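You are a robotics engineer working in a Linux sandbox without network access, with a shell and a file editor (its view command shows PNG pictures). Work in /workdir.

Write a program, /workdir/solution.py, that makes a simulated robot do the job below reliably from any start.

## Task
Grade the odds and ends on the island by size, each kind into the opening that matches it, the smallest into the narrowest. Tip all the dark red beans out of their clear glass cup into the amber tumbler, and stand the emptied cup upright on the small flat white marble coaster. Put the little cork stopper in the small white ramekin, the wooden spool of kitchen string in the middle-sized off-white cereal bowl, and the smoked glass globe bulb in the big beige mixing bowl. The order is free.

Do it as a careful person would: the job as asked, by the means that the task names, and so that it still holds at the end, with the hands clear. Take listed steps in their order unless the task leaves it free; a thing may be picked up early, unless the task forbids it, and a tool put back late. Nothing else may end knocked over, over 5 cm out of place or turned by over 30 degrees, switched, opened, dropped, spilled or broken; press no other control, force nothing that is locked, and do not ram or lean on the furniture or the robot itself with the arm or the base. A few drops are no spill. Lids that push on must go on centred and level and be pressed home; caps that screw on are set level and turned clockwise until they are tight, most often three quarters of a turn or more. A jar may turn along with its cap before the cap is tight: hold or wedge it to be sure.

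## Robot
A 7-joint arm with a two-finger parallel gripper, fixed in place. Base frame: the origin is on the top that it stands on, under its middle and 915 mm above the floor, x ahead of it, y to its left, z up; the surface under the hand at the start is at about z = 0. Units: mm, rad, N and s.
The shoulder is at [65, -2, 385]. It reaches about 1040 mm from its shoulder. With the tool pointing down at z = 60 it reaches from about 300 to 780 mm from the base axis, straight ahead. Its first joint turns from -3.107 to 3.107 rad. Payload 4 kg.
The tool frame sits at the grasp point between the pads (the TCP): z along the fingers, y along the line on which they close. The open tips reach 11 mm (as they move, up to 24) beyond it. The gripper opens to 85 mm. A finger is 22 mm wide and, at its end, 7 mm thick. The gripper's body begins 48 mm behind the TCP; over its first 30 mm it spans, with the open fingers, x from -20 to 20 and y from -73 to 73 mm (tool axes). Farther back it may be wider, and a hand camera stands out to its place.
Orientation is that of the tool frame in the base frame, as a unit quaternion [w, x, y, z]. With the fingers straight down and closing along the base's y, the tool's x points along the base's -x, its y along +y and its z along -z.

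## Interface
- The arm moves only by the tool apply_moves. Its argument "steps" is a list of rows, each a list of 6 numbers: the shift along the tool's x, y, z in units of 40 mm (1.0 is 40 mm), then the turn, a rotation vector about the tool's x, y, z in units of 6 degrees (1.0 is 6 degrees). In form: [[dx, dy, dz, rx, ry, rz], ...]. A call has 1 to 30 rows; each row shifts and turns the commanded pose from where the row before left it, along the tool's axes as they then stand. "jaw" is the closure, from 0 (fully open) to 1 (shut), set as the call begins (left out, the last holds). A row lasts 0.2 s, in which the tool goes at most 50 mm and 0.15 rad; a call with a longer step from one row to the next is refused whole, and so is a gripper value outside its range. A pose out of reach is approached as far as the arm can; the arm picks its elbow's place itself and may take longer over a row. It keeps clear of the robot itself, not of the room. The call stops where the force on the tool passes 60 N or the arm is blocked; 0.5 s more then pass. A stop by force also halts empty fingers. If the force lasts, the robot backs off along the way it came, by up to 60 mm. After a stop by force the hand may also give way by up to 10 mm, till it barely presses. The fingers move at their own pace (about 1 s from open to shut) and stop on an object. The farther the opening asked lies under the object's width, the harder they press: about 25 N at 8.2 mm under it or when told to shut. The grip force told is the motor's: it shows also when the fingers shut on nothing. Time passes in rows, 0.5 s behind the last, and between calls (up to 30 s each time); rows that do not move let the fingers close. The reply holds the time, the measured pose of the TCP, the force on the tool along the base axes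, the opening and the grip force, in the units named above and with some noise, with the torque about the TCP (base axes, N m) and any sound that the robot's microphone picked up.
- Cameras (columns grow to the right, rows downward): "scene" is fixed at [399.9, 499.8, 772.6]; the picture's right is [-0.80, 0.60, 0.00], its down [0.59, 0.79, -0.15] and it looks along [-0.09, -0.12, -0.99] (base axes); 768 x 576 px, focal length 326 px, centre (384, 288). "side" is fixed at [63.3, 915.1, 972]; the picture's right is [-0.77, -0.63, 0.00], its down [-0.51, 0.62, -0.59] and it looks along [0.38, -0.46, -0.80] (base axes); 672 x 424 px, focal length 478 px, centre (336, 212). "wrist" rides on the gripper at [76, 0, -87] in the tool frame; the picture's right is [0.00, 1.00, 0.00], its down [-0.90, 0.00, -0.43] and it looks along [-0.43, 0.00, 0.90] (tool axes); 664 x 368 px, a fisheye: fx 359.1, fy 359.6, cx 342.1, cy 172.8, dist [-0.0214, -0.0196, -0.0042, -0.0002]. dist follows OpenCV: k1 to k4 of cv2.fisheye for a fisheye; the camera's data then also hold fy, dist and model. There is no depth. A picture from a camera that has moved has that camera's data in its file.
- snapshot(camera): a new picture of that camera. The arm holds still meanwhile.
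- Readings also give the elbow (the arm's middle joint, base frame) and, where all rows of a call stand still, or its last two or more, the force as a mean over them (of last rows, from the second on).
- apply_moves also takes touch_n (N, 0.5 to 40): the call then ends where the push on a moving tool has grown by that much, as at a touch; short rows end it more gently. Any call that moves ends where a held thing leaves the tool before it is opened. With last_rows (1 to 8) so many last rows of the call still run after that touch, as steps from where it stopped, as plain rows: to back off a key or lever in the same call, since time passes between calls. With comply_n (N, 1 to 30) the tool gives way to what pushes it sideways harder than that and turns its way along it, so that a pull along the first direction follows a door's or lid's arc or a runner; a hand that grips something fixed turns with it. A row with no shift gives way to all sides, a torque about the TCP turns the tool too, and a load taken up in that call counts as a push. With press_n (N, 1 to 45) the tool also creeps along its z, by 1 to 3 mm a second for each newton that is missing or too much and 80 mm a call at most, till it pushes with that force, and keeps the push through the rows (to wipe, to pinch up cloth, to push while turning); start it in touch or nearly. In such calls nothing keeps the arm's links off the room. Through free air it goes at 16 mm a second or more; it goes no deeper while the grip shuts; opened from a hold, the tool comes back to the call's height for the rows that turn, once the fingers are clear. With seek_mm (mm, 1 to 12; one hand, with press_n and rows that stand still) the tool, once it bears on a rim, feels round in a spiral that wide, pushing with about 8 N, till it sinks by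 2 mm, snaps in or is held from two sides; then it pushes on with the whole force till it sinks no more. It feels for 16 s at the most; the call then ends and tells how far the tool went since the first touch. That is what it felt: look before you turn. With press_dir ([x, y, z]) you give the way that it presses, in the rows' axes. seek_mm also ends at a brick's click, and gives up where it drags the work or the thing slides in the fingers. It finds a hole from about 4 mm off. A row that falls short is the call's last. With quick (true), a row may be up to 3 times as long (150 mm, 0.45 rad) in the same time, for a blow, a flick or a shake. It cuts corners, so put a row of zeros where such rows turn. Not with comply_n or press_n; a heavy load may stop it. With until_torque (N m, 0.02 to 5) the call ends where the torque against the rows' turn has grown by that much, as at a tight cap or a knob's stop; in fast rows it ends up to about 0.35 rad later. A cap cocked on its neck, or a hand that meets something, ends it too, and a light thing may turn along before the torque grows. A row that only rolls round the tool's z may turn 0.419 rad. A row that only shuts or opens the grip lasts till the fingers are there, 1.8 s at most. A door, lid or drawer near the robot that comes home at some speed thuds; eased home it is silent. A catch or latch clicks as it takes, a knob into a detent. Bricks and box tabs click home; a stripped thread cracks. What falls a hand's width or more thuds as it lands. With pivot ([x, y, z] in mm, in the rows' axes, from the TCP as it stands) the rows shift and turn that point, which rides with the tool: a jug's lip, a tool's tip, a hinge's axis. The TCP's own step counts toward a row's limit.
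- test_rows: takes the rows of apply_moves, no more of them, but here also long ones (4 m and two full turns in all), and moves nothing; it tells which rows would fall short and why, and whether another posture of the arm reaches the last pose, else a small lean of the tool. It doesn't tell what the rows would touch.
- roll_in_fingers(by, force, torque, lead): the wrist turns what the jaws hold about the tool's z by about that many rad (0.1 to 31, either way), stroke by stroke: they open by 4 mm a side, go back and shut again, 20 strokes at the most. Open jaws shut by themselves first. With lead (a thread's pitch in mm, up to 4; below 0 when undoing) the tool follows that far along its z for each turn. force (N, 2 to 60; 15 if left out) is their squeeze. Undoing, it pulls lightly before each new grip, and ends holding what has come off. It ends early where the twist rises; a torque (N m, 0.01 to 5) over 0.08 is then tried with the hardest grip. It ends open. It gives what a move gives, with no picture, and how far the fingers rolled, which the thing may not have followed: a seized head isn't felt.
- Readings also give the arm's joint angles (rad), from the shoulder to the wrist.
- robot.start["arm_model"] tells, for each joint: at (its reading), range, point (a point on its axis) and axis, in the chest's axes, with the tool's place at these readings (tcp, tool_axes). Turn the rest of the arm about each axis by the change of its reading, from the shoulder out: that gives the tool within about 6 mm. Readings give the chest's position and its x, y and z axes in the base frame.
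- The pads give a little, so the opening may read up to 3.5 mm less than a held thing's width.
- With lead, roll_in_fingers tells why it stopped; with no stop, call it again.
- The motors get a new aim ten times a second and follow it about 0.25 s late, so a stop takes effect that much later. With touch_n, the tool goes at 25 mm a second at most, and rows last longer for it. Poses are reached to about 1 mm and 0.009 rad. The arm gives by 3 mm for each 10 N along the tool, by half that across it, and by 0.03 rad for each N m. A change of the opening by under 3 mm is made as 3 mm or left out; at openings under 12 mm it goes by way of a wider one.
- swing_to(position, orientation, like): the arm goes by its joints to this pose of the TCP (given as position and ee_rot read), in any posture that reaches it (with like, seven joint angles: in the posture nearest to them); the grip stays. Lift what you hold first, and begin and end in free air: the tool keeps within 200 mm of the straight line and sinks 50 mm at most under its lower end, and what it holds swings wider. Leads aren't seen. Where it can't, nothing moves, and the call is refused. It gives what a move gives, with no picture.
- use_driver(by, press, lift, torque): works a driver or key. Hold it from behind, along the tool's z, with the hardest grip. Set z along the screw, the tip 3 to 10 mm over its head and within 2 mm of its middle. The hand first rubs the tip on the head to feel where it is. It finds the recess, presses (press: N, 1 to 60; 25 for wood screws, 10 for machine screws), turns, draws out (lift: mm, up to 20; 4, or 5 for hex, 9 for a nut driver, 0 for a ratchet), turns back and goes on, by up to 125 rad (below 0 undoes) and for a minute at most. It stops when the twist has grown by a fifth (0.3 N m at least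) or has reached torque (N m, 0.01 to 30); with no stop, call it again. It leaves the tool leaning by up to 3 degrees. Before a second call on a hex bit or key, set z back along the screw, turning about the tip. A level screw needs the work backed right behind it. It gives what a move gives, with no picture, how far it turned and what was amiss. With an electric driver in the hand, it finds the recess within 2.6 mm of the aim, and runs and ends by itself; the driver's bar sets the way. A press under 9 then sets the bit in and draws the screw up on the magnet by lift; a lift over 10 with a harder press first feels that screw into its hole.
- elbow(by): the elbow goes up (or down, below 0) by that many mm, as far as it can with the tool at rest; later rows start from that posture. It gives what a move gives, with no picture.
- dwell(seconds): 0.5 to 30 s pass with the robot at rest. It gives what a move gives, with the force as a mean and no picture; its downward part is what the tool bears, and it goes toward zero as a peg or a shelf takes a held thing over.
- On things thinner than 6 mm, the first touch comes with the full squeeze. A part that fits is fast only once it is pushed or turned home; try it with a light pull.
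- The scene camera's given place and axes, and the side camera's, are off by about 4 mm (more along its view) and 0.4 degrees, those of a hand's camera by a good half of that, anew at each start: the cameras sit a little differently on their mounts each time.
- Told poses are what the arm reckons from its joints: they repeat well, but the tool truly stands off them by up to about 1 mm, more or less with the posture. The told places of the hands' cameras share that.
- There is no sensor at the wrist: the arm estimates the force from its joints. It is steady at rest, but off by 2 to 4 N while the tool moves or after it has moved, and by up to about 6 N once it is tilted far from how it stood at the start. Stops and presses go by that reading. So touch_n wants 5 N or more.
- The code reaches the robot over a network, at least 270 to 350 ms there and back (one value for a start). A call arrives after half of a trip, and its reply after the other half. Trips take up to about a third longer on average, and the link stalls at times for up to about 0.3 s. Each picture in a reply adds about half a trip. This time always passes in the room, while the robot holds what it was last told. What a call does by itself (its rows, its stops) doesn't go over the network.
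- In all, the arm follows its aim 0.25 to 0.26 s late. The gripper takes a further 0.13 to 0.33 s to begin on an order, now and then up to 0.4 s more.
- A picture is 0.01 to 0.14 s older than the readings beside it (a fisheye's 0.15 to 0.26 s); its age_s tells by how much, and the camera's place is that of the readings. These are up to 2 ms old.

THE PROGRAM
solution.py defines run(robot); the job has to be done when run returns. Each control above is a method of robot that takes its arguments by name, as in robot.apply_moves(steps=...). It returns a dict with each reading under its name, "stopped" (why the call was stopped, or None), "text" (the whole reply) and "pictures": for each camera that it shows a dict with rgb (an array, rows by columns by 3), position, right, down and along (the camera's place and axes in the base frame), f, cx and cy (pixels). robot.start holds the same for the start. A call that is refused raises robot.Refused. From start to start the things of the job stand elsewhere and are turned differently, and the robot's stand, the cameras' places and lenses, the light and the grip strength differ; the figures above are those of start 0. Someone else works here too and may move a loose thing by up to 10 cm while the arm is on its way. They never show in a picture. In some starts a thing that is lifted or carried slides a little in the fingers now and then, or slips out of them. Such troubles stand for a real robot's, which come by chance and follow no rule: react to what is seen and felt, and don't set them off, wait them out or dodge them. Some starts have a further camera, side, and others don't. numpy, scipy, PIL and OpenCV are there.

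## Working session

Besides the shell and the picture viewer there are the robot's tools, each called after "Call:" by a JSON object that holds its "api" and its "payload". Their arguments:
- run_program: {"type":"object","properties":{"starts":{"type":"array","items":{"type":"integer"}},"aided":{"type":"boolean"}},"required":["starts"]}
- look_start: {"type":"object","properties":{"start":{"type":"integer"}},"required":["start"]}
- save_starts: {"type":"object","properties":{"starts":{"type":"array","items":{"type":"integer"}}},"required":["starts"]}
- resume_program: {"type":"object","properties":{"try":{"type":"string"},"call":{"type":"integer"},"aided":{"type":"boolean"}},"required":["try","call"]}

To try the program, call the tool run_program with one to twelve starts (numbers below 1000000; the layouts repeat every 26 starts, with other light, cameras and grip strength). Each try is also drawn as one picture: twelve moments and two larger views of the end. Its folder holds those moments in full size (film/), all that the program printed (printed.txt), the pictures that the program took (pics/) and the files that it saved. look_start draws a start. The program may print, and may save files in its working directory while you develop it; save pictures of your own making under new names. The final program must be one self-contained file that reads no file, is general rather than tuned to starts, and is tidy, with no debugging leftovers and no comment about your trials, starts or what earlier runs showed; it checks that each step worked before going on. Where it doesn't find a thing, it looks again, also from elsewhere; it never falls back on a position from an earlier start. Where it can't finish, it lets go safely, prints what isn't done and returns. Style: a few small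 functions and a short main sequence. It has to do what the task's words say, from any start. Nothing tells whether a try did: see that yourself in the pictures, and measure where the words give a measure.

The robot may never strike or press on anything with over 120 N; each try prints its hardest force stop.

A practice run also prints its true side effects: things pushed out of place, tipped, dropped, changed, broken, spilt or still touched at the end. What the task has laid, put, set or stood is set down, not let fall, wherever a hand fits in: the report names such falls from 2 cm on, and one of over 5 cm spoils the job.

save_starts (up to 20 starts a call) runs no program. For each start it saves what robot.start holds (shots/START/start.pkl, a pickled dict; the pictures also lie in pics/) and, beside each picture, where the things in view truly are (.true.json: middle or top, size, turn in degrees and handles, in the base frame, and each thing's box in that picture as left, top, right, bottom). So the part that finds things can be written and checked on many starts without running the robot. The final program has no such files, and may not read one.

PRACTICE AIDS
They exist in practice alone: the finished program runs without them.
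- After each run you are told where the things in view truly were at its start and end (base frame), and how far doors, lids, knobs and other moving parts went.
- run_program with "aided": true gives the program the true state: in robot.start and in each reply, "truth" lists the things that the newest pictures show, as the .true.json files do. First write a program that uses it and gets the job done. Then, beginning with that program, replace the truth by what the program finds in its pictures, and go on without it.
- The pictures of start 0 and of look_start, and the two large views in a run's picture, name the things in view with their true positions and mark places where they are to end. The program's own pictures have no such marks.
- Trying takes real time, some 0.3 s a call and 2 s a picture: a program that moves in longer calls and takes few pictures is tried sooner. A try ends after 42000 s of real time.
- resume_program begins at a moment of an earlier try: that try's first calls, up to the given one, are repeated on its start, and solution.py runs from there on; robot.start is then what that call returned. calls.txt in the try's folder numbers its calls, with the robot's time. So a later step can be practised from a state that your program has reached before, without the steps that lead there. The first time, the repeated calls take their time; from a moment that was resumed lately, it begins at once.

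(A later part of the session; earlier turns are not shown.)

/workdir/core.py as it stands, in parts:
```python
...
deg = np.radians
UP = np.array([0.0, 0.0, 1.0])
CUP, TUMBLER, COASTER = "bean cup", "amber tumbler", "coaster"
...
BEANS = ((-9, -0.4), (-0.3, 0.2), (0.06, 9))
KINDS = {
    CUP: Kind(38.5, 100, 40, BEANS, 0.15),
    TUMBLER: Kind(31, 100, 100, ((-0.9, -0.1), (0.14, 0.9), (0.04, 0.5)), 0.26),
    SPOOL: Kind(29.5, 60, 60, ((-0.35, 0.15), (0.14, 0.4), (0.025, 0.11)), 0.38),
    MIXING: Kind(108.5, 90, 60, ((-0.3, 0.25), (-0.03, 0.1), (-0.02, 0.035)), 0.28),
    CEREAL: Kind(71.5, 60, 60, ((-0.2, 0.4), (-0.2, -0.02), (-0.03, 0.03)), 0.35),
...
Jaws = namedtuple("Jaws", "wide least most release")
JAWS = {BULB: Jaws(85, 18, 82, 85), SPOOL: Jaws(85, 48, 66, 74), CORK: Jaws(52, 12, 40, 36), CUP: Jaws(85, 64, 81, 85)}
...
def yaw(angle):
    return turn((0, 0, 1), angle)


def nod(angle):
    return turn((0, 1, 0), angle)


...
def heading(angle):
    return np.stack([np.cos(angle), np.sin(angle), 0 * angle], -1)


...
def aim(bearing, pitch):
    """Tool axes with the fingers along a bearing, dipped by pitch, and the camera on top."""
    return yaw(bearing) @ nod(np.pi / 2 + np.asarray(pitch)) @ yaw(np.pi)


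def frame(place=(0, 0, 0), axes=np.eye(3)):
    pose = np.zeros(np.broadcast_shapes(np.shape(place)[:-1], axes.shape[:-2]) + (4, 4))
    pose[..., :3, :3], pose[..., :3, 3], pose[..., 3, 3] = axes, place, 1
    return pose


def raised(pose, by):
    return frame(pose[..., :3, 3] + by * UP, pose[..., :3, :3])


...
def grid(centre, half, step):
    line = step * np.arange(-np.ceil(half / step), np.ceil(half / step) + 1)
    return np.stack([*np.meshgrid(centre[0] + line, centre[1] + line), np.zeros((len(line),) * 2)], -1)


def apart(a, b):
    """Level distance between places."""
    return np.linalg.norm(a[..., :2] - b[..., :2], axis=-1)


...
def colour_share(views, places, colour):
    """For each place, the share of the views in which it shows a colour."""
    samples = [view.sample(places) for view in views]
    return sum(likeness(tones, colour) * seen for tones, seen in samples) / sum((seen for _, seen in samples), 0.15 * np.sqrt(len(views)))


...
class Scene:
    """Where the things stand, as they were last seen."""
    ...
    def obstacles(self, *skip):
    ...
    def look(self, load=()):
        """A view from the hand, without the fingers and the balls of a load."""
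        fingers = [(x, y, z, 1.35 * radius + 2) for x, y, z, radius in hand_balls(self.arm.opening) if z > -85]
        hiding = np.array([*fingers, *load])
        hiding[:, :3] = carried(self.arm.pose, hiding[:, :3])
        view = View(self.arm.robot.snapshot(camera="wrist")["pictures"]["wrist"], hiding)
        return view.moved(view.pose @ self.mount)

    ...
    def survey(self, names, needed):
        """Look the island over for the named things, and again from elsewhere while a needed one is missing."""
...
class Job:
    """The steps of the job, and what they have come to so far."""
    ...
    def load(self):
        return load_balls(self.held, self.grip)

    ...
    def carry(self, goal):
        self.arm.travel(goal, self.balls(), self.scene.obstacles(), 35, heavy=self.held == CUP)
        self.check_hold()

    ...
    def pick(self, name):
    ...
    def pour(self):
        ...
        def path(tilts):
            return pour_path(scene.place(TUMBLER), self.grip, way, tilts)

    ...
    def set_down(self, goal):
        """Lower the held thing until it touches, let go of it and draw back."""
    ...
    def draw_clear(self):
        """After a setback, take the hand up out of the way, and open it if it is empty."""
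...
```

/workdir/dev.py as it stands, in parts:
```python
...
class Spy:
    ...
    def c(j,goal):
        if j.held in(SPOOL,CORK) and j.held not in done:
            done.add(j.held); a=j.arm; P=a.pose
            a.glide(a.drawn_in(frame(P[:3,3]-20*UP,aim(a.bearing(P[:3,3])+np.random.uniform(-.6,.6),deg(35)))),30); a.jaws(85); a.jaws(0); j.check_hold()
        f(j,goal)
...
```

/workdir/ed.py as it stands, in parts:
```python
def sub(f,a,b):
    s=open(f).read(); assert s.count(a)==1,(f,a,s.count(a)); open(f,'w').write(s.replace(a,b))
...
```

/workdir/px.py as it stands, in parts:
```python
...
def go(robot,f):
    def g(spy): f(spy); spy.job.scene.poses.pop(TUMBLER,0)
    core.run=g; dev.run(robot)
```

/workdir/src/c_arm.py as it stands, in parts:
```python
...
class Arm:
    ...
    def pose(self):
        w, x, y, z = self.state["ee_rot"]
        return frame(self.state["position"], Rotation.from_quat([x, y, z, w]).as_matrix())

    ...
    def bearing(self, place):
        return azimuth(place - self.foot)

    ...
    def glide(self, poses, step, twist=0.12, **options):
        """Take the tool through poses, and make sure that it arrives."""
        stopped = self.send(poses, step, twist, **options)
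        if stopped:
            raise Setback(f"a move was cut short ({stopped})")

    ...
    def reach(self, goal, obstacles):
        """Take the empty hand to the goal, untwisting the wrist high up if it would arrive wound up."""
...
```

```bash
cd /workdir && cat src/f_plans.py src/g_job.py
```

```text
# ---------------------------------------------------------------- plans

SLANTS = deg(np.arange(-90, 91, 10))
# Ways to hold the cup: pitch, height, how far short of its axis, and cost.
CUP_GRIPS = ((15, 45, 2, 1), (20, 45, 2, 0.5), (25, 48, 2, 0), (30, 48, 2, 0), (35, 55, 2, 1), (40, 65, 5, 2),
             (25, 70, 2, 3), (35, 78, 2, 3), (35, 88, 5, 4), (42, 86, 6, 4), (50, 81, 7, 5))


def load_balls(name, grip):
    """Balls in the tool frame that cover a held thing."""
    around = heading(np.arange(8) * np.pi / 4)
    if name == BULB:
        points = np.r_[36 * around, [(0, 0, -36), (0, 0, 36), (-60, 0, 0), (-88, 0, 0)]]
    else:
        radius, height = KINDS[name][:2]
        points = np.concatenate([(radius - 8) * around + z * UP for z in (8, height / 2, height - 8)])
    return np.c_[carried(np.linalg.inv(grip), points), np.full(len(points), 9)]


def grips(name, lying):
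    """Ways to hold a thing: the tool's pose in the thing's axes, and what that way costs."""
    if name == CUP:
        return [(frame((-short, 0, height), aim(0, deg(pitch))), cost) for pitch, height, short, cost in CUP_GRIPS]
    if name != BULB:
        height, back = (23, 11) if name == CORK else (40, 0)
        return [(backed(frame((height - 5 * lying) * UP, aim(0, deg(pitch))), back), abs(pitch - 75) / 10)
                for pitch in range(50 if lying else 40, 91, 10)]
    ways = []
    for lean, tip in itertools.product((-6, 2, 10, 18), range(-20, 21, 4)):
        grip = frame((-40, 0, 0), roll(deg(tip)) @ aim(0, deg(90 + lean)))
        lying = frame(KINDS[BULB].height * UP, nod(-BULB_TILT)) @ grip
        corners = carried(lying, np.array([(x, y, 0) for x in (-11, 11) for y in (-47, 47)]))
        depth = min((corners[:, 2].min() - 3) / -lying[2, 2], 13)
        if depth > 4:
            ways.append((backed(grip, 18 - depth), (13 - depth) / 2 + abs(lean - 2) / 8))
    return ways


def pick_options(arm, scene, name, grip):
    """The poses in which a thing can be taken with a grip, and their scores."""
    if name == BULB:
        turns, costs = [0.0], 0
    elif name in scene.lying:
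        turns = deg(np.add.outer((0, 90, 180, 270), (-15, 0, 15)).ravel())
        costs = 3 * abs(np.sin(turns)) + 6 * abs(np.sin(2 * turns))
    else:
        turns, costs = arm.bearing(scene.place(name)) + SLANTS, 2 * abs(SLANTS)
    goals = scene.poses[name] @ frame(axes=yaw(turns)) @ grip
    paths = np.stack([*(backed(goals, by) for by in (150, 100, 50, 0)), raised(goals, 60), raised(goals, 120)], 1)
    return goals, arm.merit(paths, hand_balls(JAWS[name].wide), scene.obstacles(name, COASTER), heavy=name == CUP) - costs


def rest_options(arm, scene, name, grip, from_here=False):
    """The poses in which a held thing can come to rest in its place, where the tool starts for each, and scores."""
    target = PLACE_FOR[name]
    floor, bearing = scene.place(target) + FLOOR[target] * UP, arm.bearing(scene.place(target))
    if name == BULB:
        slants, tilts = (values.ravel() for values in np.meshgrid(deg(np.arange(-150, 151, 15)), (18, 12, 6)))
        level = roll(-np.arctan2(grip[1, 2], -grip[2, 2]))
        rests = frame(floor, yaw(bearing + slants)) @ frame((28, 0, KINDS[BULB].height), nod(-deg(tilts)) @ level)
        costs = abs(slants) + (18 - tilts) / 3
    else:
        rests, costs = frame(floor, yaw(bearing + SLANTS)), 2 * abs(SLANTS)
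    goals = rests @ grip
    paths = np.stack([raised(goals, 120), raised(goals, 60), goals, backed(goals, 50), backed(goals, 110)], 1)
    hand = hand_balls(JAWS[name].release)
    return rests, paths[:, 0], arm.merit(paths, hand, scene.obstacles(name, COASTER), from_here, name == CUP) - costs


def pour_path(tumbler, grip, way, tilts):
    """Tool poses that tilt the cup with its lip just over the tumbler, a little short of its middle.

    The way is the lip's bearing on the cup, and the bearing in which the beans run out.
    """
    (side, toward), tilts = way, deg(tilts)
    axes = yaw(toward) @ nod(tilts) @ yaw(-side)
    heights = KINDS[TUMBLER].height + 8 + np.maximum(45 / np.tan(tilts), 0)
    lip = tumbler - 10 * heading(toward) + heights[:, None] * UP
    return frame(lip - axes @ (KINDS[CUP].radius * heading(side) + KINDS[CUP].height * UP), axes) @ grip


def pour_options(arm, scene, grip, from_here=False):
    """The ways in which the cup can be tipped over the tumbler, where the tool starts for each, and scores."""
    tumbler = scene.place(TUMBLER)
    sides, slants = (values.ravel() for values in np.meshgrid(deg([-90, -78, -65, -50, 50, 65, 78, 90]), SLANTS))
    ways = np.c_[sides, arm.bearing(tumbler) + slants + sides]
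    paths = np.array([pour_path(tumbler, grip, way, [45, 58, 72, *range(72, 133, 10)]) for way in ways])
    paths[:, :3] = raised(paths[:, :3], 50)
    cup = load_balls(CUP, grip)
    room = gaps(carried(paths, cup[:, :3]), cup[:, 3], scene.obstacles(CUP, TUMBLER)).min(-1)
    scores = np.minimum(arm.merit(paths, hand_balls(75), scene.obstacles(CUP), from_here, True), room)
    return ways, paths[:, 0], scores - 1.5 * abs(slants) - 2 * abs(abs(sides) - deg(80))


def plan_pick(arm, scene, name):
    """The grip that suits the whole of a thing's journey best, and the pose in which to take it."""
    plans = []
    for grip, cost in grips(name, name in scene.lying):
        goals, scores = pick_options(arm, scene, name, grip)
        if scores.max() > -15:
            stages = [scores.max(), rest_options(arm, scene, name, grip)[2].max()]
            if name == CUP:
                stages.append(pour_options(arm, scene, grip)[2].max())
            plans.append((min(stages) + 0.3 * np.mean(stages) - cost, grip, goals[scores.argmax()]))
    score, grip, goal = max(plans, key=lambda plan: plan[0], default=(-np.inf, None, None))
    if score < -20:
        raise Setback(f"there is no room to handle the {name}")
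    return grip, goal
# ---------------------------------------------------------------- the job

class Job:
    """The steps of the job, and what they have come to so far."""

    def __init__(self, robot):
        self.arm = Arm(robot)
        self.scene = Scene(self.arm)
        self.held, self.grip, self.origin = None, None, None
        self.left = list(PLACE_FOR)
        self.poured, self.in_doubt = False, True

    def load(self):
        return load_balls(self.held, self.grip)

    def balls(self):
        return np.r_[hand_balls(self.arm.opening), self.load()]

    def carry(self, goal):
        self.arm.travel(goal, self.balls(), self.scene.obstacles(), 35, heavy=self.held == CUP)
        self.check_hold()

    def check_hold(self):
        if not JAWS[self.held].least < self.arm.opening < JAWS[self.held].most:
            raise Setback(f"the {self.held} is not in the fingers")

    def follow_rim(self, view):
        """Note how far the cup has slid in the fingers."""
        self.grip = frame(-rim_shift(view, self.arm.pose @ np.linalg.inv(self.grip))) @ self.grip

    def find(self, name):
        """Look for what the next steps with a thing need, unless it is known."""
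        scene, pouring = self.scene, name == CUP and not self.poured
        if self.held:
            for target in scene.doubted & {PLACE_FOR[name], TUMBLER}:
                scene.look_round(target, self.balls(), self.load())
            return
        needed = {name, PLACE_FOR[name], *[TUMBLER] * pouring}
        if (self.in_doubt or needed - scene.poses.keys()) and not (name == CUP and self.poured):
            scene.survey([other for other in KINDS if other not in PLACE_FOR or other in self.left], needed)
        for missing in needed - scene.poses.keys():
            raise Setback(f"the {missing} is not to be seen")
        if name == BULB:
            scene.look_round(BULB, hand_balls(85))

    def pick(self, name):
        arm, scene = self.arm, self.scene
        grip, goal = plan_pick(arm, scene, name)
        hold = np.linalg.inv(scene.poses[name]) @ goal
        arm.reach(backed(goal, 150), scene.obstacles())
        scene.confirm(name, [scene.look()])
        arm.glide(backed(scene.poses[name] @ hold, 65), 30, jaw=closure(JAWS[name].wide))
        scene.confirm(name, [scene.look()], refine=name != BULB)
        arm.glide(scene.poses[name] @ hold, 12, touch_n=12)
        arm.jaws(0)
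        if not JAWS[name].least < arm.opening < JAWS[name].most:
            arm.jaws(JAWS[name].wide)
            raise Setback(f"the fingers did not close on the {name}")
        self.held, self.grip, self.origin = name, grip, arm.pose
        del scene.poses[name]
        arm.rise(arm.pose[2, 3] + 130, 10 if name == CUP else 20, heavy=name == CUP)
        self.check_hold()

    def carry_to_best(self, options):
        """Go to the start of the best path, and choose anew if the arm arrives in a posture that spoils it."""
        self.arm.lift_elbow()
        chosen = None
        for _ in range(3):
            choices, starts, scores = options()
            if chosen is not None and scores[chosen] > min(scores.max() - 4, 8):
                break
            chosen = scores.argmax()
            self.carry(starts[chosen])
        return choices[chosen]

    def pour(self):
        arm, scene = self.arm, self.scene
        way = self.carry_to_best(lambda: pour_options(arm, scene, self.grip, True))

        def path(tilts):
            return pour_path(scene.place(TUMBLER), self.grip, way, tilts)

        def take_aim():
            view = scene.look()
            self.follow_rim(view)
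            scene.confirm(TUMBLER, [view])

        try:
            arm.glide(raised(path([54, 63, 72]), 50), 12, 0.05)
            take_aim()
            arm.glide(path([72]), 8, touch_n=8)
            take_aim()
            arm.glide(path(np.arange(73, 87)), 3)
            take_aim()
            arm.glide(path(np.arange(86.5, 132.1, 0.5)), 3)
            arm.robot.dwell(seconds=1.5)
            self.check_hold()
            self.poured = True
        finally:
            tilt = np.degrees(np.arccos((arm.pose @ np.linalg.inv(self.grip))[2, 2]))
            back = path(np.linspace(max(tilt, 45), 45, 7))
            arm.send([raised(pose, by) for pose, by in zip(back[1:], (5, 15, 30, 50, 50, 50))], 15, 0.08)

    def set_down(self, goal):
        """Lower the held thing until it touches, let go of it and draw back."""
        arm, name = self.arm, self.held
        for _ in range(3):
            height = arm.pose[2, 3]
            touched = arm.send(raised(goal, -28), 2, touch_n=5)
            if not touched or arm.pose[2, 3] < goal[2, 3] + 12 or height - arm.pose[2, 3] < 4:
                break
        self.check_hold()
        if not touched:
            raise Setback(f"the {name} found nothing to stand on")
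        self.let_go()

    def let_go(self):
        self.arm.jaws(max(JAWS[self.held].release, self.arm.opening + 8))
        self.held = None
        self.arm.send([backed(self.arm.pose, 50), backed(self.arm.pose, 120)], 20)

    def put(self, name):
        arm, scene, target = self.arm, self.scene, PLACE_FOR[name]
        rest = self.carry_to_best(lambda: rest_options(arm, scene, name, self.grip, True))
        rest = np.linalg.inv(scene.poses[target]) @ rest
        scene.confirm(target, scene.fixed_views() if name == BULB else [scene.look()], refine=name != BULB)
        if arm.send(raised(scene.poses[target] @ rest @ self.grip, 40), 20, touch_n=10):
            scene.doubted.add(target)
            raise Setback(f"the way down to the {target} was cut short")
        if name != BULB:
            view = scene.look()
            scene.confirm(target, [view])
        if name == CUP:
            self.follow_rim(view)
            self.check_empty(view)
        goal = scene.poses[target] @ rest @ self.grip
        arm.glide(raised(goal, 30), 10)
        self.set_down(goal)

    def check_empty(self, view):
        floor = self.arm.pose @ np.linalg.inv(self.grip) @ frame(6 * UP)
        if coloured_area(view, floor, 35, BEANS) > 10:
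            self.poured = False
            raise Setback("there are still beans in the cup")

    def check_placed(self, name):
        scene, target = self.scene, PLACE_FOR[name]
        view, kind, floor = scene.look(), KINDS[name], frame(scene.place(target) + FLOOR[target] * UP)
        if name == CUP:
            score, place = pinpoint([view.within(floor)], kind, 0 * UP, 35)
            if score < 0.2:
                raise Setback("the cup does not stand on the coaster")
            scene.poses[CUP] = floor @ frame(place)
            if np.linalg.norm(place) > 14:
                raise Setback("the cup stands over the coaster's edge")
        else:
            colour = FLANGE if name == SPOOL else kind.colour
            if coloured_area(view, raised(floor, kind.level), HOLLOW[target], colour) < 0.25 * kind.radius ** 2:
                raise Setback(f"the {name} is not in the {target}")

    def draw_clear(self):
        """After a setback, take the hand up out of the way, and open it if it is empty."""
        arm = self.arm
        if self.held:
            arm.jaws(0)
            if arm.opening < JAWS[self.held].least:
                self.held = None
        if not self.held and arm.pose[2, 3] < 150:
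            arm.send(backed(arm.pose, 90), 20)
        with contextlib.suppress(Setback):
            arm.rise(230, 15, heavy=self.held == CUP)
        if not self.held:
            arm.jaws(85)

    def put_back(self):
        """Set a thing that cannot be taken to its place down where it came from."""
        with contextlib.suppress(Setback):
            self.carry(raised(self.origin, 120))
        self.arm.send(raised(self.arm.pose, self.origin[2, 3] - self.arm.pose[2, 3] - 20), 4, touch_n=6)
        self.let_go()

    def take_to_place(self, name):
        """One try with a thing, from wherever the last one ended."""
        self.find(name)
        self.in_doubt = False
        if not self.held:
            if name != CUP and self.scene.support(self.scene.place(name)) == PLACE_FOR[name]:
                return
            self.pick(name)
        if name == CUP and not self.poured:
            self.pour()
        self.put(name)
        self.check_placed(name)

    def see_to(self, name):
        """Take one thing to its place, with a fresh look and a new try after each setback."""
        for _ in range(TRIES):
            try:
                self.take_to_place(name)
                self.scene.filled.add(PLACE_FOR[name])
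                self.left.remove(name)
                return
            except Setback as setback:
                print(f"{name}: {setback}")
                self.in_doubt = True
                self.draw_clear()
        if self.held:
            self.put_back()


def run(robot):
    job = Job(robot)
    for name in 2 * list(PLACE_FOR):
        if name in job.left:
            job.see_to(name)
    job.draw_clear()
    if not job.poured:
        print(f"not done: the beans are not all in the {TUMBLER}")
    for name in job.left:
        print(f"not done: the {name} is not in its place ({PLACE_FOR[name]})")
```

```bash
cd /workdir && cat dev.py devsol.py px.py build.py ed.py last.py lg.py sv.py; cat solution.py
```

```text
import sys,os,pickle,time,traceback
sys.path.insert(0,'/workdir')
import core
from core import *
NAMES={'bean cup':CUP,'amber tumbler':TUMBLER,'marble coaster':COASTER,'cork stopper':CORK,'ramekin':RAMEKIN,'kitchen string spool':SPOOL,'cereal bowl':CEREAL,'smoked globe bulb':BULB,'mixing bowl':MIXING}
np.set_printoptions(precision=1,suppress=True,linewidth=200)
class Spy:
    def __init__(s,robot): s.r=robot; s.start=robot.start; s.Refused=robot.Refused; s.shots=[]; s.moves=[]; s.T={}; s.job=None; s.n=0; s.last=robot.start; s.note(robot.start)
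    def note(s,r):
        for t in r.get('truth',[]):
            n=NAMES.get(t['name'])
            if not n: continue
            if n in s.T and not(s.job and s.job.held==n) and np.linalg.norm(np.subtract(t['centre'],s.T[n]['centre']))>4 and n!=getattr(s,'was',None): print('  MOVED',n,s.T[n]['centre'],t['centre'],t.get('tilt'),'tcp',s.last['position'])
            s.T[n]=t
        s.was=s.job and s.job.held
    def __getattr__(s,k):
        f=getattr(s.r,k)
        def g(**kw):
            s.n+=1
            try: r=f(**kw)
            except s.r.Refused as e: print('  REFUSED',k,str(e)[:150]); raise
            if k=='snapshot':
                who=[fr.name+str(fr.lineno) for fr in traceback.extract_stack()[:-1] if 'core' in fr.filename or 'solution' in fr.filename or fr.name=='run'][-2]
                r['arm']={a:b for a,b in s.last.items() if a not in('pictures','truth')}; s.shots.append((f'{s.n} {who}',kw['camera'],r))
            else:
                if r.get('stopped') and 'as much as was asked' not in str(r['stopped']): print('  STOP',s.n,str(r['stopped'])[:160],r['position'],r['force'])
                for l in r['text'].split('\n'):
                    if 'sound' in l or 'heard' in l or 'thud' in l: print('  SOUND',s.n,l[:120])
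                s.last=r; s.moves.append((s.n,k,{a:b for a,b in r.items() if a not in('pictures',)}))
            s.note(r); return r
        return g
def true_place(spy,n):
    t=spy.T.get(n)
    if t is None: return None
    c=np.array(t['centre'],float)
    return c+(18*heading(deg(t['yaw']+3)) if n==BULB else 0)
def run(robot,hook=None):
    sys.stdout=open('log.txt','w',buffering=1); spy=Spy(robot); t0=time.time()
    def wrap(cls,name,after):
        f=getattr(cls,name)
        def g(self,*a,**k):
            r=f(self,*a,**k); after(self,r,*a,**k); return r
        setattr(cls,name,g)
    def err(sc,n):
        p=true_place(spy,n); return '' if p is None or n not in sc.poses else round(float(apart(p,sc.place(n))))
    wrap(Job,'__init__',lambda j,r,*a: setattr(spy,'job',j))
    wrap(Scene,'survey',lambda sc,r,*a: print('survey',spy.n,{n[:4]:err(sc,n) for n in sc.poses},len(sc.clutter),sc.mount[:3,3]))
    wrap(Scene,'look_round',lambda sc,r,n,*a: print(' round',spy.n,n,err(sc,n)))
    wrap(Scene,'confirm',lambda sc,r,n,*a,**k: print(' ok',spy.n,n,err(sc,n)))
    wrap(Arm,'jaws',lambda a,r,o: print(' jaws',spy.n,o,a.opening))
    wrap(Job,'pick',lambda j,r,n: print('picked',spy.n,n,j.arm.opening,'pitch',round(np.degrees(np.arcsin(-j.origin[2,2]))),j.arm.angles))
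    wrap(Job,'pour',lambda j,r: print('poured',spy.n,j.arm.angles))
    wrap(Job,'check_placed',lambda j,r,n: print('placed',spy.n,n,spy.last['t'],spy.T.get(n,{}).get('tilt'),round(float(apart(true_place(spy,n),true_place(spy,PLACE_FOR[n])))) if n in spy.T else ''))
    f0=core.rim_shift
    def rs(*a): r=f0(*a); print(' rim',spy.n,r); return r
    core.rim_shift=rs
    f1=core.coloured_area
    def ca(*a): r=f1(*a); print(' area',spy.n,round(r)); return r
    core.coloured_area=ca
    f2=Job.set_down
    def sd(j,goal):
        f=j.let_go
        def lg(): print(' touch',spy.n,(j.arm.pose-goal)[:3,3],j.arm.opening); f()
        j.let_go=lg
        try: f2(j,goal)
        finally: del j.let_go
    Job.set_down=sd
    f3=Arm.merit
    def me(a,paths,*x,**k):
        r=f3(a,paths,*x,**k); who=traceback.extract_stack()[-2].name
        if who in('travel','best_from_here') and r.max()<5: print('  low',who,spy.n,round(r.max(),1))
        return r
    Arm.merit=me
    def sent(a,r,poses,*x,**k):
        e=(a.pose-np.reshape(poses,(-1,4,4))[-1])[:3,3]
        if not r and np.linalg.norm(e)>5: print('  off',spy.n,traceback.extract_stack()[-4].name,e,a.angles)
    wrap(Arm,'send',sent)
    if hook: hook(spy)
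    try:
        core.run(spy); j=spy.job; a=j.arm
        print('elbow',round(min(m[2]['elbow'][2] for m in spy.moves)),[l for m in spy.moves for l in m[2]['text'].split('\n') if 'leant' in l or 'out of reach' in l and m[1]!='elbow'][:2])
        if TUMBLER in j.scene.poses:
            p=j.scene.place(TUMBLER); a.reach(frame(p+80*UP,aim(a.bearing(p),deg(45)))@frame((55,0,-170)),j.scene.obstacles()); j.scene.look()
    except Exception: traceback.print_exc(file=sys.stdout); print('CRASH',file=sys.stderr)
    finally:
        print('end',spy.last['t'],round(time.time()-t0))
        for _,c,r in spy.shots:
            p=r['pictures'][c]; r['pictures']={c:{**p,'rgb':cv2.imencode('.jpg',p['rgb'][...,::-1],[1,97])[1]}}
        pickle.dump(spy.moves,open('moves.pkl','wb'))
        pickle.dump(spy.shots,open('shots.pkl','wb'))

def drop(spy):
    f=Job.carry; done=set()
    def c(j,goal):
        if j.held in(SPOOL,CORK) and j.held not in done:
            done.add(j.held); a=j.arm; P=a.pose
            a.glide(a.drawn_in(frame(P[:3,3]-20*UP,aim(a.bearing(P[:3,3])+np.random.uniform(-.6,.6),deg(35)))),30); a.jaws(85); a.jaws(0); j.check_hold()
        f(j,goal)
    Job.carry=c
import sys
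sys.path.insert(0,'/workdir')
from dev import run
import sys
sys.path.insert(0,'/workdir')
import dev,core
from core import *
def setup(spy):
    job=Job(spy); job.in_doubt=False
    def sync():
        for n,t in spy.T.items():
            if n!=job.held: job.scene.poses[n]=frame(np.array(t['centre'])*(1,1,0))
    sync(); Scene.confirm=lambda *a,**k: sync()
    return job,sync
def film(spy):
    job,sync=setup(spy); arm,scene=job.arm,job.scene
    job.pick(CUP)
    way=job.carry_to_best(lambda: pour_options(arm,scene,job.grip,True)); print(np.degrees(way))
    path=lambda t: pour_path(scene.place(TUMBLER),job.grip,way,t)
    arm.glide(raised(path([54,63,72]),50),12,.05); arm.glide(path([72]),8); job.follow_rim(scene.look()); arm.glide(path(np.arange(73,85)),3)
    spy.shots.clear()
    for t in range(84,124,2):
        arm.glide(path(t+np.arange(.5,2.1,.5)),3); scene.look()
def go(robot,f):
    def g(spy): f(spy); spy.job.scene.poses.pop(TUMBLER,0)
    core.run=g; dev.run(robot)
import glob
open('/workdir/core.py','w').write('\n\n\n'.join(open(f).read().rstrip() for f in sorted(glob.glob('/workdir/src/*.py')))+'\n')
def sub(f,a,b):
    s=open(f).read(); assert s.count(a)==1,(f,a,s.count(a)); open(f,'w').write(s.replace(a,b))
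def between(f,a,b,new):
    s=open(f).read(); i=s.index(a); j=s.index(b,i) if b else len(s); open(f,'w').write(s[:i]+new+s[j:])
import pickle,cv2,sys,glob
from mont import mont
ims=[]
for d in sorted(glob.glob(f'runs/{sys.argv[1]}_*')):
    n,c,r=pickle.load(open(d+'/shots.pkl','rb'))[-1]; im=cv2.imdecode(r['pictures'][c]['rgb'],1); cv2.putText(im,d.split('start')[1],(5,25),0,.8,(0,0,255),2); ims.append(im[:300,60:620])
import numpy as np
while len(ims)%3: ims.append(ims[0]*0)
cv2.imwrite('v/a.png',np.vstack([np.hstack(ims[i:i+3]) for i in range(0,len(ims),3)]))
import sys,glob,re
for d in sorted(glob.glob(f'runs/{sys.argv[1]}_*'),key=lambda s:int(s.split('start')[1])):
    L=open(d+'/log.txt').read().split('\n'); out=[]
    for l in L:
        w=l.split()
        if not w: continue
        if w[0]=='survey':
            e=[int(x) for x in re.findall(r"': (\d+)",l)]; out.append(f'S{len(e)}:{max(e,default=-1)}')
        elif w[0] in('ok','round'):
            if w[-1].isdigit() and int(w[-1])>4: out.append(l.strip())
        elif w[0]=='jaws':
            if w[2]=='0': out.append(w[3])
        elif w[0]=='picked': out[-1]+='>'+re.search(r' ([\d.]+) pitch (\d+)',l).expand(r'\1@\2')
        elif w[0]=='touch':
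            z=float(l.split(']')[0].split()[-1]); out.append(f't{z:.0f}/{w[-1]}')
        elif w[0]=='rim':
            v=[float(x) for x in l.split('[')[1].strip(']').split()]
            if max(map(abs,v))>4 or not any(v): out.append('rim'+str(v))
        elif w[0]=='area':
            if 0<int(w[2])<300: out.append('area'+w[2])
        elif w[0]=='placed': out.append(f'{w[2]}✓'+(w[-1] if w[-1].isdigit() else ''))
        elif w[0]=='poured': out.append('P')
        else: out.append('«'+l.strip()[:170]+'»')
    print(d.split('start')[1],' '.join(out))
# sv.py out-cols size run:regex[:cam] ...
import pickle,cv2,sys,numpy as np,re
from mont import mont
ims=[]
for a in sys.argv[3:]:
    run,rx,*cam=a.split(':'); b,s=run.split('_')
    for n,c,r in pickle.load(open(f'runs/{b}_start{s}/shots.pkl','rb')):
        if c==(cam or ['wrist'])[0] and re.search(rx,n):
            im=cv2.imdecode(r['pictures'][c]['rgb'],1); cv2.putText(im,f'{s} {n}',(5,25),0,.8,(0,0,255),2); ims.append(im)
cv2.imwrite('v/a.png',mont(ims,int(sys.argv[1]),int(sys.argv[2]))); print(len(ims))
import sys
sys.path.insert(0,'/workdir')
import px
def run(robot): px.go(robot,px.film)
```

```bash
cd /workdir && cat mock.py; nproc; (python mock.py "range(0,13)" > m1.txt 2>&1 &) ; python mock.py "range(13,26)" > m2.txt 2>&1; sleep 15; cat m1.txt m2.txt | cut -c1-250
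```

```text
from dv import *
import traceback
def truth(s):
    T={}
    for f in glob.glob(f'shots/{s}/pics/*.true.json'):
        for t in json.load(open(f))['things']: T[t['name']]=t
    return T
class Fake:
    class Refused(Exception): pass
    def __init__(s,k):
        s.start=pickle.load(open(f'shots/{k}/start.pkl','rb')); s.m=Arm(s); s.q=s.m.angles; s.op=85; s.job=None; s.floor=None
        s.start={**s.start,**s.read()}; s.minz=1e9; s.maxj3=0; s.minslack=9; s.n=0; s.rows=0; s.sw=0
    def read(s,stopped=None):
        P,pl,_=s.m.chain(s.q); x,y,z,w=Rotation.from_matrix(P[:3,:3]).as_quat()
        return {'position':P[:3,3].tolist(),'ee_rot':[w,x,y,z],'joint angles':s.q.tolist(),'opening':s.op,'stopped':stopped,'elbow':pl[3]}
    def to(s,P):
        for _ in range(3):
            q=s.m.follow(s.q[None],P[None,None])[0][0,0]; s.q=np.clip(q,*s.m.limits.T)
            if np.allclose(q,s.q): break
        s.minz=min(s.minz,s.m.chain(s.q)[1][3,2]); s.maxj3=max(s.maxj3,abs(s.q[2])); s.minslack=min(s.minslack,(s.m.limits[:,1]-abs(s.q)).min())
    def apply_moves(s,steps,jaw=None,touch_n=None):
        P=s.m.chain(s.q)[0]; s.n+=1; s.rows+=len(steps)
        if jaw is not None: s.op=max(85*(1-jaw),{CUP:74,SPOOL:57,CORK:24,BULB:64}[s.name] if jaw==1 else 0)
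        for r in np.array(steps):
            P=P@frame(40*r[:3],turn(r[3:],deg(6))); s.to(P)
        return s.read('touch' if touch_n==5 else None)
    def elbow(s,by):
        P=s.m.chain(s.q)[0]
        for _ in range(60):
            pose,pl,li=s.m.chain(s.q); J=np.concatenate([np.cross(li,pose[:3,3]-pl)/300,li],-1).T; n=np.linalg.svd(J)[2][-1]
            z=[s.m.chain(s.q+k*.05*n)[1][3,2] for k in(-1,0,1)]; k=np.argmax(z)-1
            if k==0 or (abs(s.q+k*.05*n)>s.m.limits[:,1]).any(): break
            s.q=s.q+k*.05*n; s.to(P)
        return s.read()
    def swing_to(s,position,orientation,like):
        w,x,y,z=orientation; s.q=np.array(like); s.sw+=1
        for _ in range(3): s.to(frame(position,Rotation.from_quat([x,y,z,w]).as_matrix()))
        return s.read()
    def dwell(s,seconds): return s.read()
def go(k,jit=0,seed=0):
    T=truth(k); W=from_truth(T.values(),{}); R=Fake(k); out=[]; rng=np.random.default_rng(seed)
    if len(W.keys()&KINDS.keys())<9: return print(k,'incomplete',KINDS.keys()-W.keys())
    for n in KINDS: W[n][:2,3]+=rng.normal(0,jit,2)
    cl=[]
    if 'block' in W:
        t=T['slotted wooden block']; W.pop('block')
        cl=[(*(np.array(t['centre'])+d*heading(deg(t['yaw'])))[:2],0,70,190) for d in(-50,0,50)]
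    def survey(sc,names,needed): sc.tour(np.median([sc.arm.bearing(p[:3,3]) for p in W.values()]),0); sc.poses.update({n:W[n].copy() for n in names}); sc.clutter=cl
    Scene.survey=survey; Scene.look=lambda *a:0; Scene.confirm=lambda *a,**k:0; Scene.fixed_views=lambda s:[]; Scene.settle=lambda *a:0
    core.find_things=lambda v,names,near,*a:{names[0]:near}
    Job.follow_rim=Job.check_empty=lambda *a:0
    def cp(j,n): pass
    Job.check_placed=cp
    def st(j,n): R.name=n; out.append(n[:4]); SEE(j,n)
    Job.see_to=st
    def me(a,paths,*x,**k):
        r=MERIT(a,paths,*x,**k); who=traceback.extract_stack()[-2].name
        if who=='travel' and r.max()<5: out.append(f'lowtravel{r.max():.0f}')
        return r
    Arm.merit=me
    def cb(j,options):
        def o(): r=options(); out.append(f'{r[2].max():.0f}'); return r
        r=CB(j,o); out.append('|'); return r
    Job.carry_to_best=cb
    def pp(a,sc,n):
        g,goal=PP(a,sc,n); out.append(f'p{pick_options(a,sc,n,g)[1].max():.0f}@{np.degrees(np.arcsin(-goal[2,2])):.0f}'); return g,goal
    core.plan_pick=pp
    t=time.time(); core.run(R)
    print(k,' '.join(out),f'z{R.minz:.0f} j3 {R.maxj3:.2f} slack {R.minslack:.2f} sw{R.sw} rows{R.rows} {time.time()-t:.0f}s',flush=True)
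SEE,MERIT,CB,PP=Job.see_to,Arm.merit,Job.carry_to_best,core.plan_pick
if __name__=='__main__':
    for k in eval(sys.argv[1]): go(k,*map(int,sys.argv[2:]))
2
0 bulb p14@75 12 12 | spoo p22@90 5 5 | cork p20@80 8 8 | bean p21@35 12 12 | 7 7 | z355 j3 0.94 slack 0.42 sw1 rows623 5s
1 bulb p18@78 12 12 | spoo p22@70 1 1 | cork p20@80 8 8 | bean p19@30 14 14 | 20 20 | z400 j3 0.90 slack 0.38 sw1 rows656 5s
2 bulb p15@75 13 13 | spoo p17@90 5 5 | cork p15@90 9 9 | bean p21@30 14 14 | 20 20 | z416 j3 0.79 slack 0.34 sw1 rows636 5s
3 bulb p16@75 12 12 | spoo p21@80 1 2 | cork p21@80 8 8 | bean p19@30 14 14 | 21 21 | z422 j3 0.86 slack 0.27 sw1 rows704 5s
4 bulb p19@71 10 10 | spoo p16@90 5 5 | cork p12@80 8 8 | bean p21@30 13 12 | 22 22 | z340 j3 1.00 slack 0.43 sw1 rows674 5s
5 bulb p14@75 14 14 | spoo p22@90 3 3 | cork p17@90 9 9 | bean p13@15 10 10 | 15 15 | z381 j3 0.82 slack 0.24 sw1 rows660 5s
6 bulb p21@71 9 9 | spoo p22@80 5 5 | cork p21@80 8 8 | bean p21@30 13 13 | 20 20 | z343 j3 1.01 slack 0.40 sw1 rows674 5s
7 bulb p20@69 10 10 | spoo p21@80 4 5 | cork p20@80 8 8 | bean p21@30 12 13 | 22 22 | z456 j3 0.95 slack 0.27 sw1 rows694 5s
8 bulb p20@71 10 10 | spoo p22@80 5 5 | cork p21@80 8 8 | bean p21@30 11 11 | 22 22 | z398 j3 0.70 slack 0.35 sw1 rows670 5s
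9 bulb p17@78 13 13 | spoo p16@90 5 5 | cork p20@80 8 8 | bean p21@30 14 14 | 16 16 | z352 j3 0.94 slack 0.39 sw1 rows646 5s
10 bulb p18@78 12 12 | spoo p22@80 5 5 | cork p19@90 9 9 | bean p21@30 14 15 | 22 22 | z458 j3 0.85 slack 0.40 sw1 rows634 5s
11 bulb p16@75 11 11 | spoo p21@90 5 5 | cork p14@90 9 9 | bean p20@30 14 14 | 21 21 | z413 j3 0.86 slack 0.20 sw1 rows654 5s
12 bulb p17@78 13 13 | spoo p19@90 5 5 | cork p18@80 8 8 | bean p10@20 4 5 | 15 15 | z278 j3 0.90 slack 0.24 sw1 rows682 5s
13 bulb p13@75 12 12 | spoo p22@80 5 5 | cork p20@80 8 8 | bean p21@30 12 14 | 22 22 | z463 j3 0.78 slack 0.14 sw1 rows641 5s
14 bulb p20@71 9 9 | spoo p21@90 5 5 | cork p14@80 8 8 | bean p18@25 4 4 | 21 21 | z382 j3 1.07 slack 0.16 sw1 rows688 5s
15 bulb p16@71 14 14 | spoo p22@90 5 5 | cork p17@80 8 8 | bean p18@30 14 14 | -20 -20 | z418 j3 0.78 slack 0.12 sw1 rows652 5s
16 bulb p15@75 13 13 | spoo p22@90 3 3 | cork p21@80 8 8 | bean p18@25 14 14 | 20 20 | z390 j3 0.90 slack 0.15 sw1 rows660 5s
17 bulb p18@78 12 12 | spoo p22@80 5 5 | cork p21@80 8 8 | bean p19@30 10 11 | 21 22 | z361 j3 0.88 slack 0.39 sw1 rows641 5s
18 bulb p17@78 13 13 | spoo p14@70 -1 1 | cork p16@80 8 8 | bean p21@30 13 13 | 22 22 | z357 j3 0.94 slack 0.36 sw1 rows650 5s
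19 bulb p15@75 14 14 | spoo p22@90 5 5 | cork p8@80 6 8 | bean p14@30 13 14 | 17 17 | z358 j3 1.28 slack 0.19 sw1 rows653 5s
20 bulb p15@75 14 14 | spoo p22@70 1 1 | cork p21@80 8 8 | bean p22@40 11 11 | 6 6 | z414 j3 0.84 slack 0.39 sw1 rows667 5s
21 bulb p17@78 12 12 | spoo p22@90 5 5 | cork p7@80 8 8 | bean p8@30 13 13 | 22 22 | z332 j3 0.94 slack 0.41 sw1 rows679 5s
22 bulb p19@69 10 10 | spoo p22@80 5 5 | cork p20@70 6 6 | bean p14@20 11 11 | 15 15 | z342 j3 1.08 slack 0.43 sw1 rows667 5s
23 bulb p17@78 13 13 | spoo p12@80 2 4 | cork p14@90 9 9 | bean p12@25 12 12 | 19 19 | z348 j3 0.93 slack 0.32 sw1 rows668 5s
24 bulb p14@75 14 14 | spoo p22@90 5 5 | cork p18@80 8 8 | bean p5@35 2 2 | 22 22 | z376 j3 0.97 slack 0.37 sw1 rows655 5s
25 bulb p15@75 11 11 | spoo p22@90 5 5 | cork p21@80 8 8 | bean p21@30 14 14 | 22 22 | z398 j3 0.70 slack 0.34 sw1 rows641 5s
```

```bash
cd /workdir && ls runs | tail -30; ls runs/021_start91; cat runs/021_start91/printed.txt | head -40; python - <<'E'
import pickle
m=pickle.load(open('/workdir/runs/021_start91/moves.pkl','rb'))
print(m[-1][2].keys())
for t in m[-1][2].get('truth',[]): print(t)
print(m[-1][2]['text'])
E
```

```text
014_start84
014_start85
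014_start86
014_start87
014_start88
014_start89
014_start90
015_start91
015_start92
015_start93
015_start94
016_start91
017_start14
017_start7
018_start100
018_start101
018_start95
018_start96
018_start97
018_start98
019_start100
019_start85
019_start95
019_start97
020_start102
020_start110
020_start117
020_start121
021_start117
021_start91
calls.txt
film
film.png
log.txt
moves.pkl
pics
printed.txt
shots.pkl
solution.py
dict_keys(['stopped', 'text', 't', 'position', 'ee_rot', 'force', 'torque', 'opening', 'grip_force', 'joint angles', 'elbow', "joints allow a turn about the tool's z of", 'chest position', 'chest axes', 'truth'])
{'name': 'bean cup', 'centre': [737.0, 190.0, 168.0], 'size': [78.0, 79.0, 100.0], 'yaw': -169.0, 'tilt': 123, 'foot_top_z': [99.0, 238.0]}
{'name': 'amber tumbler', 'centre': [733.0, 228.0, 50.0], 'size': [62.0, 63.0, 100.0], 'yaw': -49.0, 'tilt': 0, 'foot_top_z': [0.0, 100.0]}
{'name': 'marble coaster', 'centre': [603.0, 500.0, 4.0], 'size': [96.0, 96.0, 8.0], 'yaw': -86.0, 'tilt': 0, 'foot_top_z': [0.0, 8.0]}
{'name': 'cork stopper', 'centre': [618.0, 244.0, 17.0], 'size': [25.0, 25.0, 34.0], 'yaw': -126.0, 'tilt': 0, 'foot_top_z': [0.0, 34.0]}
{'name': 'ramekin', 'centre': [612.0, 100.0, 20.0], 'size': [90.0, 86.0, 41.0], 'yaw': 125.0, 'tilt': 0, 'foot_top_z': [0.0, 41.0]}
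{'name': 'kitchen string spool', 'centre': [501.0, 422.0, 30.0], 'size': [60.0, 60.0, 60.0], 'yaw': 93.0, 'tilt': 0, 'foot_top_z': [0.0, 60.0]}
{'name': 'cereal bowl', 'centre': [492.0, 24.0, 30.0], 'size': [144.0, 137.0, 61.0], 'yaw': 41.0, 'tilt': 0, 'foot_top_z': [0.0, 61.0]}
{'name': 'smoked globe bulb', 'centre': [340.0, 594.0, 44.0], 'size': [141.0, 88.0, 93.0], 'yaw': -37.0, 'tilt': 21, 'foot_top_z': [-16.0, 103.0]}
{'name': 'mixing bowl', 'centre': [354.0, 164.0, 45.0], 'size': [220.0, 209.0, 91.0], 'yaw': 40.0, 'tilt': 0, 'foot_top_z': [0.0, 91.0]}
t: 85.1
position: [735.3, 190.3, 169.9]
ee_rot: [0.638, 0.54, 0.547, -0.049]
force: [-0.2, -4.4, -1.8]
torque: [0.18, 0.06, 0.88]
opening: 75.2
grip_force: 22.2
joint angles: [0.85, 1.422, 0.319, 0.965, 1.15, 1.281, 0.127]
elbow: [338.9, 309.1, 444.9]
joints allow a turn about the tool's z of: [4.014, -2.967]
chest position: [-0.1, -0.0, 384.8]
chest axes: [[1.0, 0.0, -0.0001], [0.0, 1.0, 0.0], [0.0001, 0.0, 1.0]]
```

```bash
cd /workdir && tail -3 runs/021_start91/log.txt && cat >> px.py <<'E'

V={'short':10,'gap':8,'dip':0}
def pp(tumbler,grip,way,tilts):
    (side,toward),tilts=way,deg(tilts)
    axes=yaw(toward)@nod(tilts)@yaw(-side)
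    heights=100+V['gap']+np.maximum(45/np.tan(tilts),0)+V['dip']*np.clip((28-V['short'])/np.tan(tilts),-7,0)
    lip=tumbler-V['short']*heading(toward)+heights[:,None]*UP
    V['toward']=toward; V['side']=side
    return frame(lip-axes@(KINDS[CUP].radius*heading(side)+100*UP),axes)@grip
def strays(views,centre,taken):
    places=grid(centre,260,1.5); share=colour_share(views,places+4*UP,BEANS)
    for n,p in taken.items(): share=share*(apart(places,p)>KINDS[n].radius+3)
    k,lab,st,cen=cv2.connectedComponentsWithStats(np.uint8(share>.45))
    return [(places[lab==i].mean(0),st[i,4]*2.25) for i in range(1,k) if st[i,4]>8]
def shuttle(variants,rounds):
  def f(spy):
    core.pour_path=pp; job=Job(spy); job.in_doubt=False; arm,scene=job.arm,job.scene; sw={}
    def sync():
        for n,t in spy.T.items():
            n=sw.get(n,n)
            if n!=job.held: scene.poses[n]=frame(np.array(t['centre'])*(1,1,0))
    sync(); Scene.confirm=lambda *a,**k: sync()
    scene.survey(list(KINDS),[]); sync()
    def swap():
        KINDS[CUP],KINDS[TUMBLER]=KINDS[TUMBLER],KINDS[CUP]
        if sw: sw.clear()
        else: sw.update({CUP:TUMBLER,TUMBLER:CUP})
    JAWS[CUP]=Jaws(85,50,81,85)
    dw=spy.dwell
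    def dwell(**k):
        r=dw(**k); c=spy.T[sw.get(CUP,CUP)]; B=arm.pose@np.linalg.inv(job.grip)
        print('X err',yaw(-V['toward'])@(c['centre']-(B@frame(50*UP))[:3,3]),c['tilt'],'side',round(np.degrees(V['side'])),r['force']); return r
    spy.dwell=dwell
    def count(tag):
        p=np.array(spy.T[TUMBLER]['centre'])*(1,1,0); above=frame(p+80*UP,aim(arm.bearing(p),deg(np.interp(apart(p,arm.foot),(450,950),(75,40))))); vs=[]; keep=list(spy.shots[:getattr(spy,'kept',0)]); spy.shots[:]=keep
        for aside in(-150,0,150):
            with contextlib.suppress(Setback): arm.reach(above@frame((55,aside,-190)),scene.obstacles()); vs.append(scene.look())
        spy.kept=len(spy.shots)
        s=strays(vs,p,scene.places()); print('X',tag,len(s),round(sum(a for _,a in s)),[(*(yaw(-V.get('toward',0))@(q-p))[:2].round().astype(int).tolist(),round(a)) for q,a in s])
    def once():
        job.pick(CUP); job.pour(); job.carry(raised(job.origin,120)); arm.glide(raised(job.origin,25),15); job.set_down(job.origin); sync(); job.draw_clear()
    count('start')
    for r in range(rounds):
        for v in variants:
            V.update(v); once(); count(f'fwd {list(v.values())}')
            swap(); V.update(short=15,gap=5,dip=1); once(); swap(); sync(); count('back')
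  return f
E
cat > solution.py <<'E'
import sys
sys.path.insert(0,'/workdir')
import px
def run(robot): px.go(robot,px.shuttle([dict(short=10,gap=8,dip=0),dict(short=10,gap=4,dip=1)],2))
E
```

```text
 rim 12 [-5.5 -0.5  6. ]
elbow 424 []
end 85.1 299
```

Call:
{"api": "run_program", "payload": {"starts": [91,117], "aided": true}}

```text
start 91: the program ran to its end; ended at 42 s after 26 calls; force stops 0; side effects: none; picture: runs/022_start91/film.png
truly, at the start (base frame, mm): bean cup middle [522.0, 633.0, 50.0], turned -137.0 degrees; amber tumbler middle [733.0, 228.0, 50.0], turned -49.0 degrees; marble coaster middle [603.0, 500.0, 4.0], turned -86.0 degrees; cork stopper middle [618.0, 244.0, 17.0], turned -126.0 degrees; ramekin middle [612.0, 100.0, 20.0], turned 125.0 degrees; kitchen string spool middle [501.0, 422.0, 30.0], turned 93.0 degrees; cereal bowl middle [492.0, 24.0, 30.0], turned 41.0 degrees; smoked globe bulb middle [340.0, 594.0, 44.0], turned -37.0 degrees; mixing bowl middle [354.0, 164.0, 45.0], turned 40.0 degrees; slotted wooden block middle [123.0, 316.0, 85.0], turned -47.0 degrees
truly, at the end (base frame, mm): bean cup middle [522.0, 633.0, 50.0], turned -137.0 degrees; amber tumbler middle [733.0, 228.0, 50.0], turned -49.0 degrees; marble coaster middle [603.0, 500.0, 4.0], turned -86.0 degrees; cork stopper middle [618.0, 244.0, 17.0], turned -126.0 degrees; ramekin middle [612.0, 100.0, 20.0], turned 125.0 degrees; kitchen string spool middle [501.0, 422.0, 30.0], turned 93.0 degrees; cereal bowl middle [492.0, 24.0, 30.0], turned 41.0 degrees; smoked globe bulb middle [340.0, 594.0, 44.0], turned -37.0 degrees; mixing bowl middle [354.0, 164.0, 45.0], turned 40.0 degrees
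CRASH

start 117: the program ran to its end; ended at 40 s after 26 calls; force stops 0; side effects: none; picture: runs/022_start117/film.png
truly, at the start (base frame, mm): bean cup middle [522.0, 633.0, 50.0], turned -137.0 degrees; amber tumbler middle [733.0, 228.0, 50.0], turned -49.0 degrees; marble coaster middle [603.0, 500.0, 4.0], turned -86.0 degrees; cork stopper middle [618.0, 244.0, 17.0], turned -126.0 degrees; ramekin middle [612.0, 100.0, 20.0], turned 125.0 degrees; kitchen string spool middle [501.0, 422.0, 30.0], turned 93.0 degrees; cereal bowl middle [492.0, 24.0, 30.0], turned 41.0 degrees; smoked globe bulb middle [340.0, 594.0, 44.0], turned -37.0 degrees; mixing bowl middle [354.0, 164.0, 45.0], turned 40.0 degrees
truly, at the end (base frame, mm): bean cup middle [522.0, 633.0, 50.0], turned -137.0 degrees; amber tumbler middle [733.0, 228.0, 50.0], turned -49.0 degrees; marble coaster middle [603.0, 500.0, 4.0], turned -86.0 degrees; cork stopper middle [618.0, 244.0, 17.0], turned -126.0 degrees; ramekin middle [612.0, 100.0, 20.0], turned 125.0 degrees; kitchen string spool middle [501.0, 422.0, 30.0], turned 93.0 degrees; cereal bowl middle [492.0, 24.0, 30.0], turned 41.0 degrees; smoked globe bulb middle [340.0, 594.0, 44.0], turned -37.0 degrees; mixing bowl middle [354.0, 164.0, 45.0], turned 40.0 degrees
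CRASH
```

```bash
cd /workdir && for s in 91 117; do grep -v -E '^ (ok|jaws|touch)|picked|poured' runs/022_start$s/log.txt | cut -c1-220; done
```

```text
survey 26 {'bean': 1, 'ambe': 0, 'coas': 1, 'cork': 1, 'rame': 1, 'spoo': 1, 'cere': 0, 'bulb': 4, 'mixi': 1} 249 [0.5 0.2 6.5]
Traceback (most recent call last):
  File "/workdir/dev.py", line 80, in run
    core.run(spy); j=spy.job; a=j.arm
    ~~~~~~~~^^^^^
  File "/workdir/px.py", line 22, in g
    def g(spy): f(spy); spy.job.scene.poses.pop(TUMBLER,0)
                ~^^^^^
  File "/workdir/px.py", line 65, in f
    count('start')
    ~~~~~^^^^^^^^^
  File "/workdir/px.py", line 58, in count
    p=np.array(spy.T[TUMBLER]['centre'])*(1,1,0); above=frame(p+80*UP,aim(arm.bearing(p),deg(np.interp(apart(p,arm.foot),(450,950),(75,40))))); vs=[]; keep=list(spy.shots[:getattr(spy,'kept',0)]); spy.shots[:]=keep
                                                                                                                                                                 ~~~~~~~~~^^^^^^^^^^^^^^^^^^^^^^^^
TypeError: slice indices must be integers or None or have an __index__ method
end 40.7 106
survey 26 {'bean': 0, 'ambe': 1, 'coas': 1, 'cork': 1, 'rame': 1, 'spoo': 1, 'cere': 1, 'bulb': 4, 'mixi': 1} 163 [ 2.8 -0.9 -0.8]
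Traceback (most recent call last):
  File "/workdir/dev.py", line 80, in run
    core.run(spy); j=spy.job; a=j.arm
    ~~~~~~~~^^^^^
  File "/workdir/px.py", line 22, in g
    def g(spy): f(spy); spy.job.scene.poses.pop(TUMBLER,0)
                ~^^^^^
  File "/workdir/px.py", line 65, in f
    count('start')
    ~~~~~^^^^^^^^^
  File "/workdir/px.py", line 58, in count
    p=np.array(spy.T[TUMBLER]['centre'])*(1,1,0); above=frame(p+80*UP,aim(arm.bearing(p),deg(np.interp(apart(p,arm.foot),(450,950),(75,40))))); vs=[]; keep=list(spy.shots[:getattr(spy,'kept',0)]); spy.shots[:]=keep
                                                                                                                                                                 ~~~~~~~~~^^^^^^^^^^^^^^^^^^^^^^^^
TypeError: slice indices must be integers or None or have an __index__ method
end 38.5 102
```

```bash
cd /workdir && python - <<'E'
from ed import *
sub('px.py',"getattr(spy,'kept',0)","V.get('kept',0)")
sub('px.py',"spy.kept=","V['kept']=")
E
```

```text
(no output)
```

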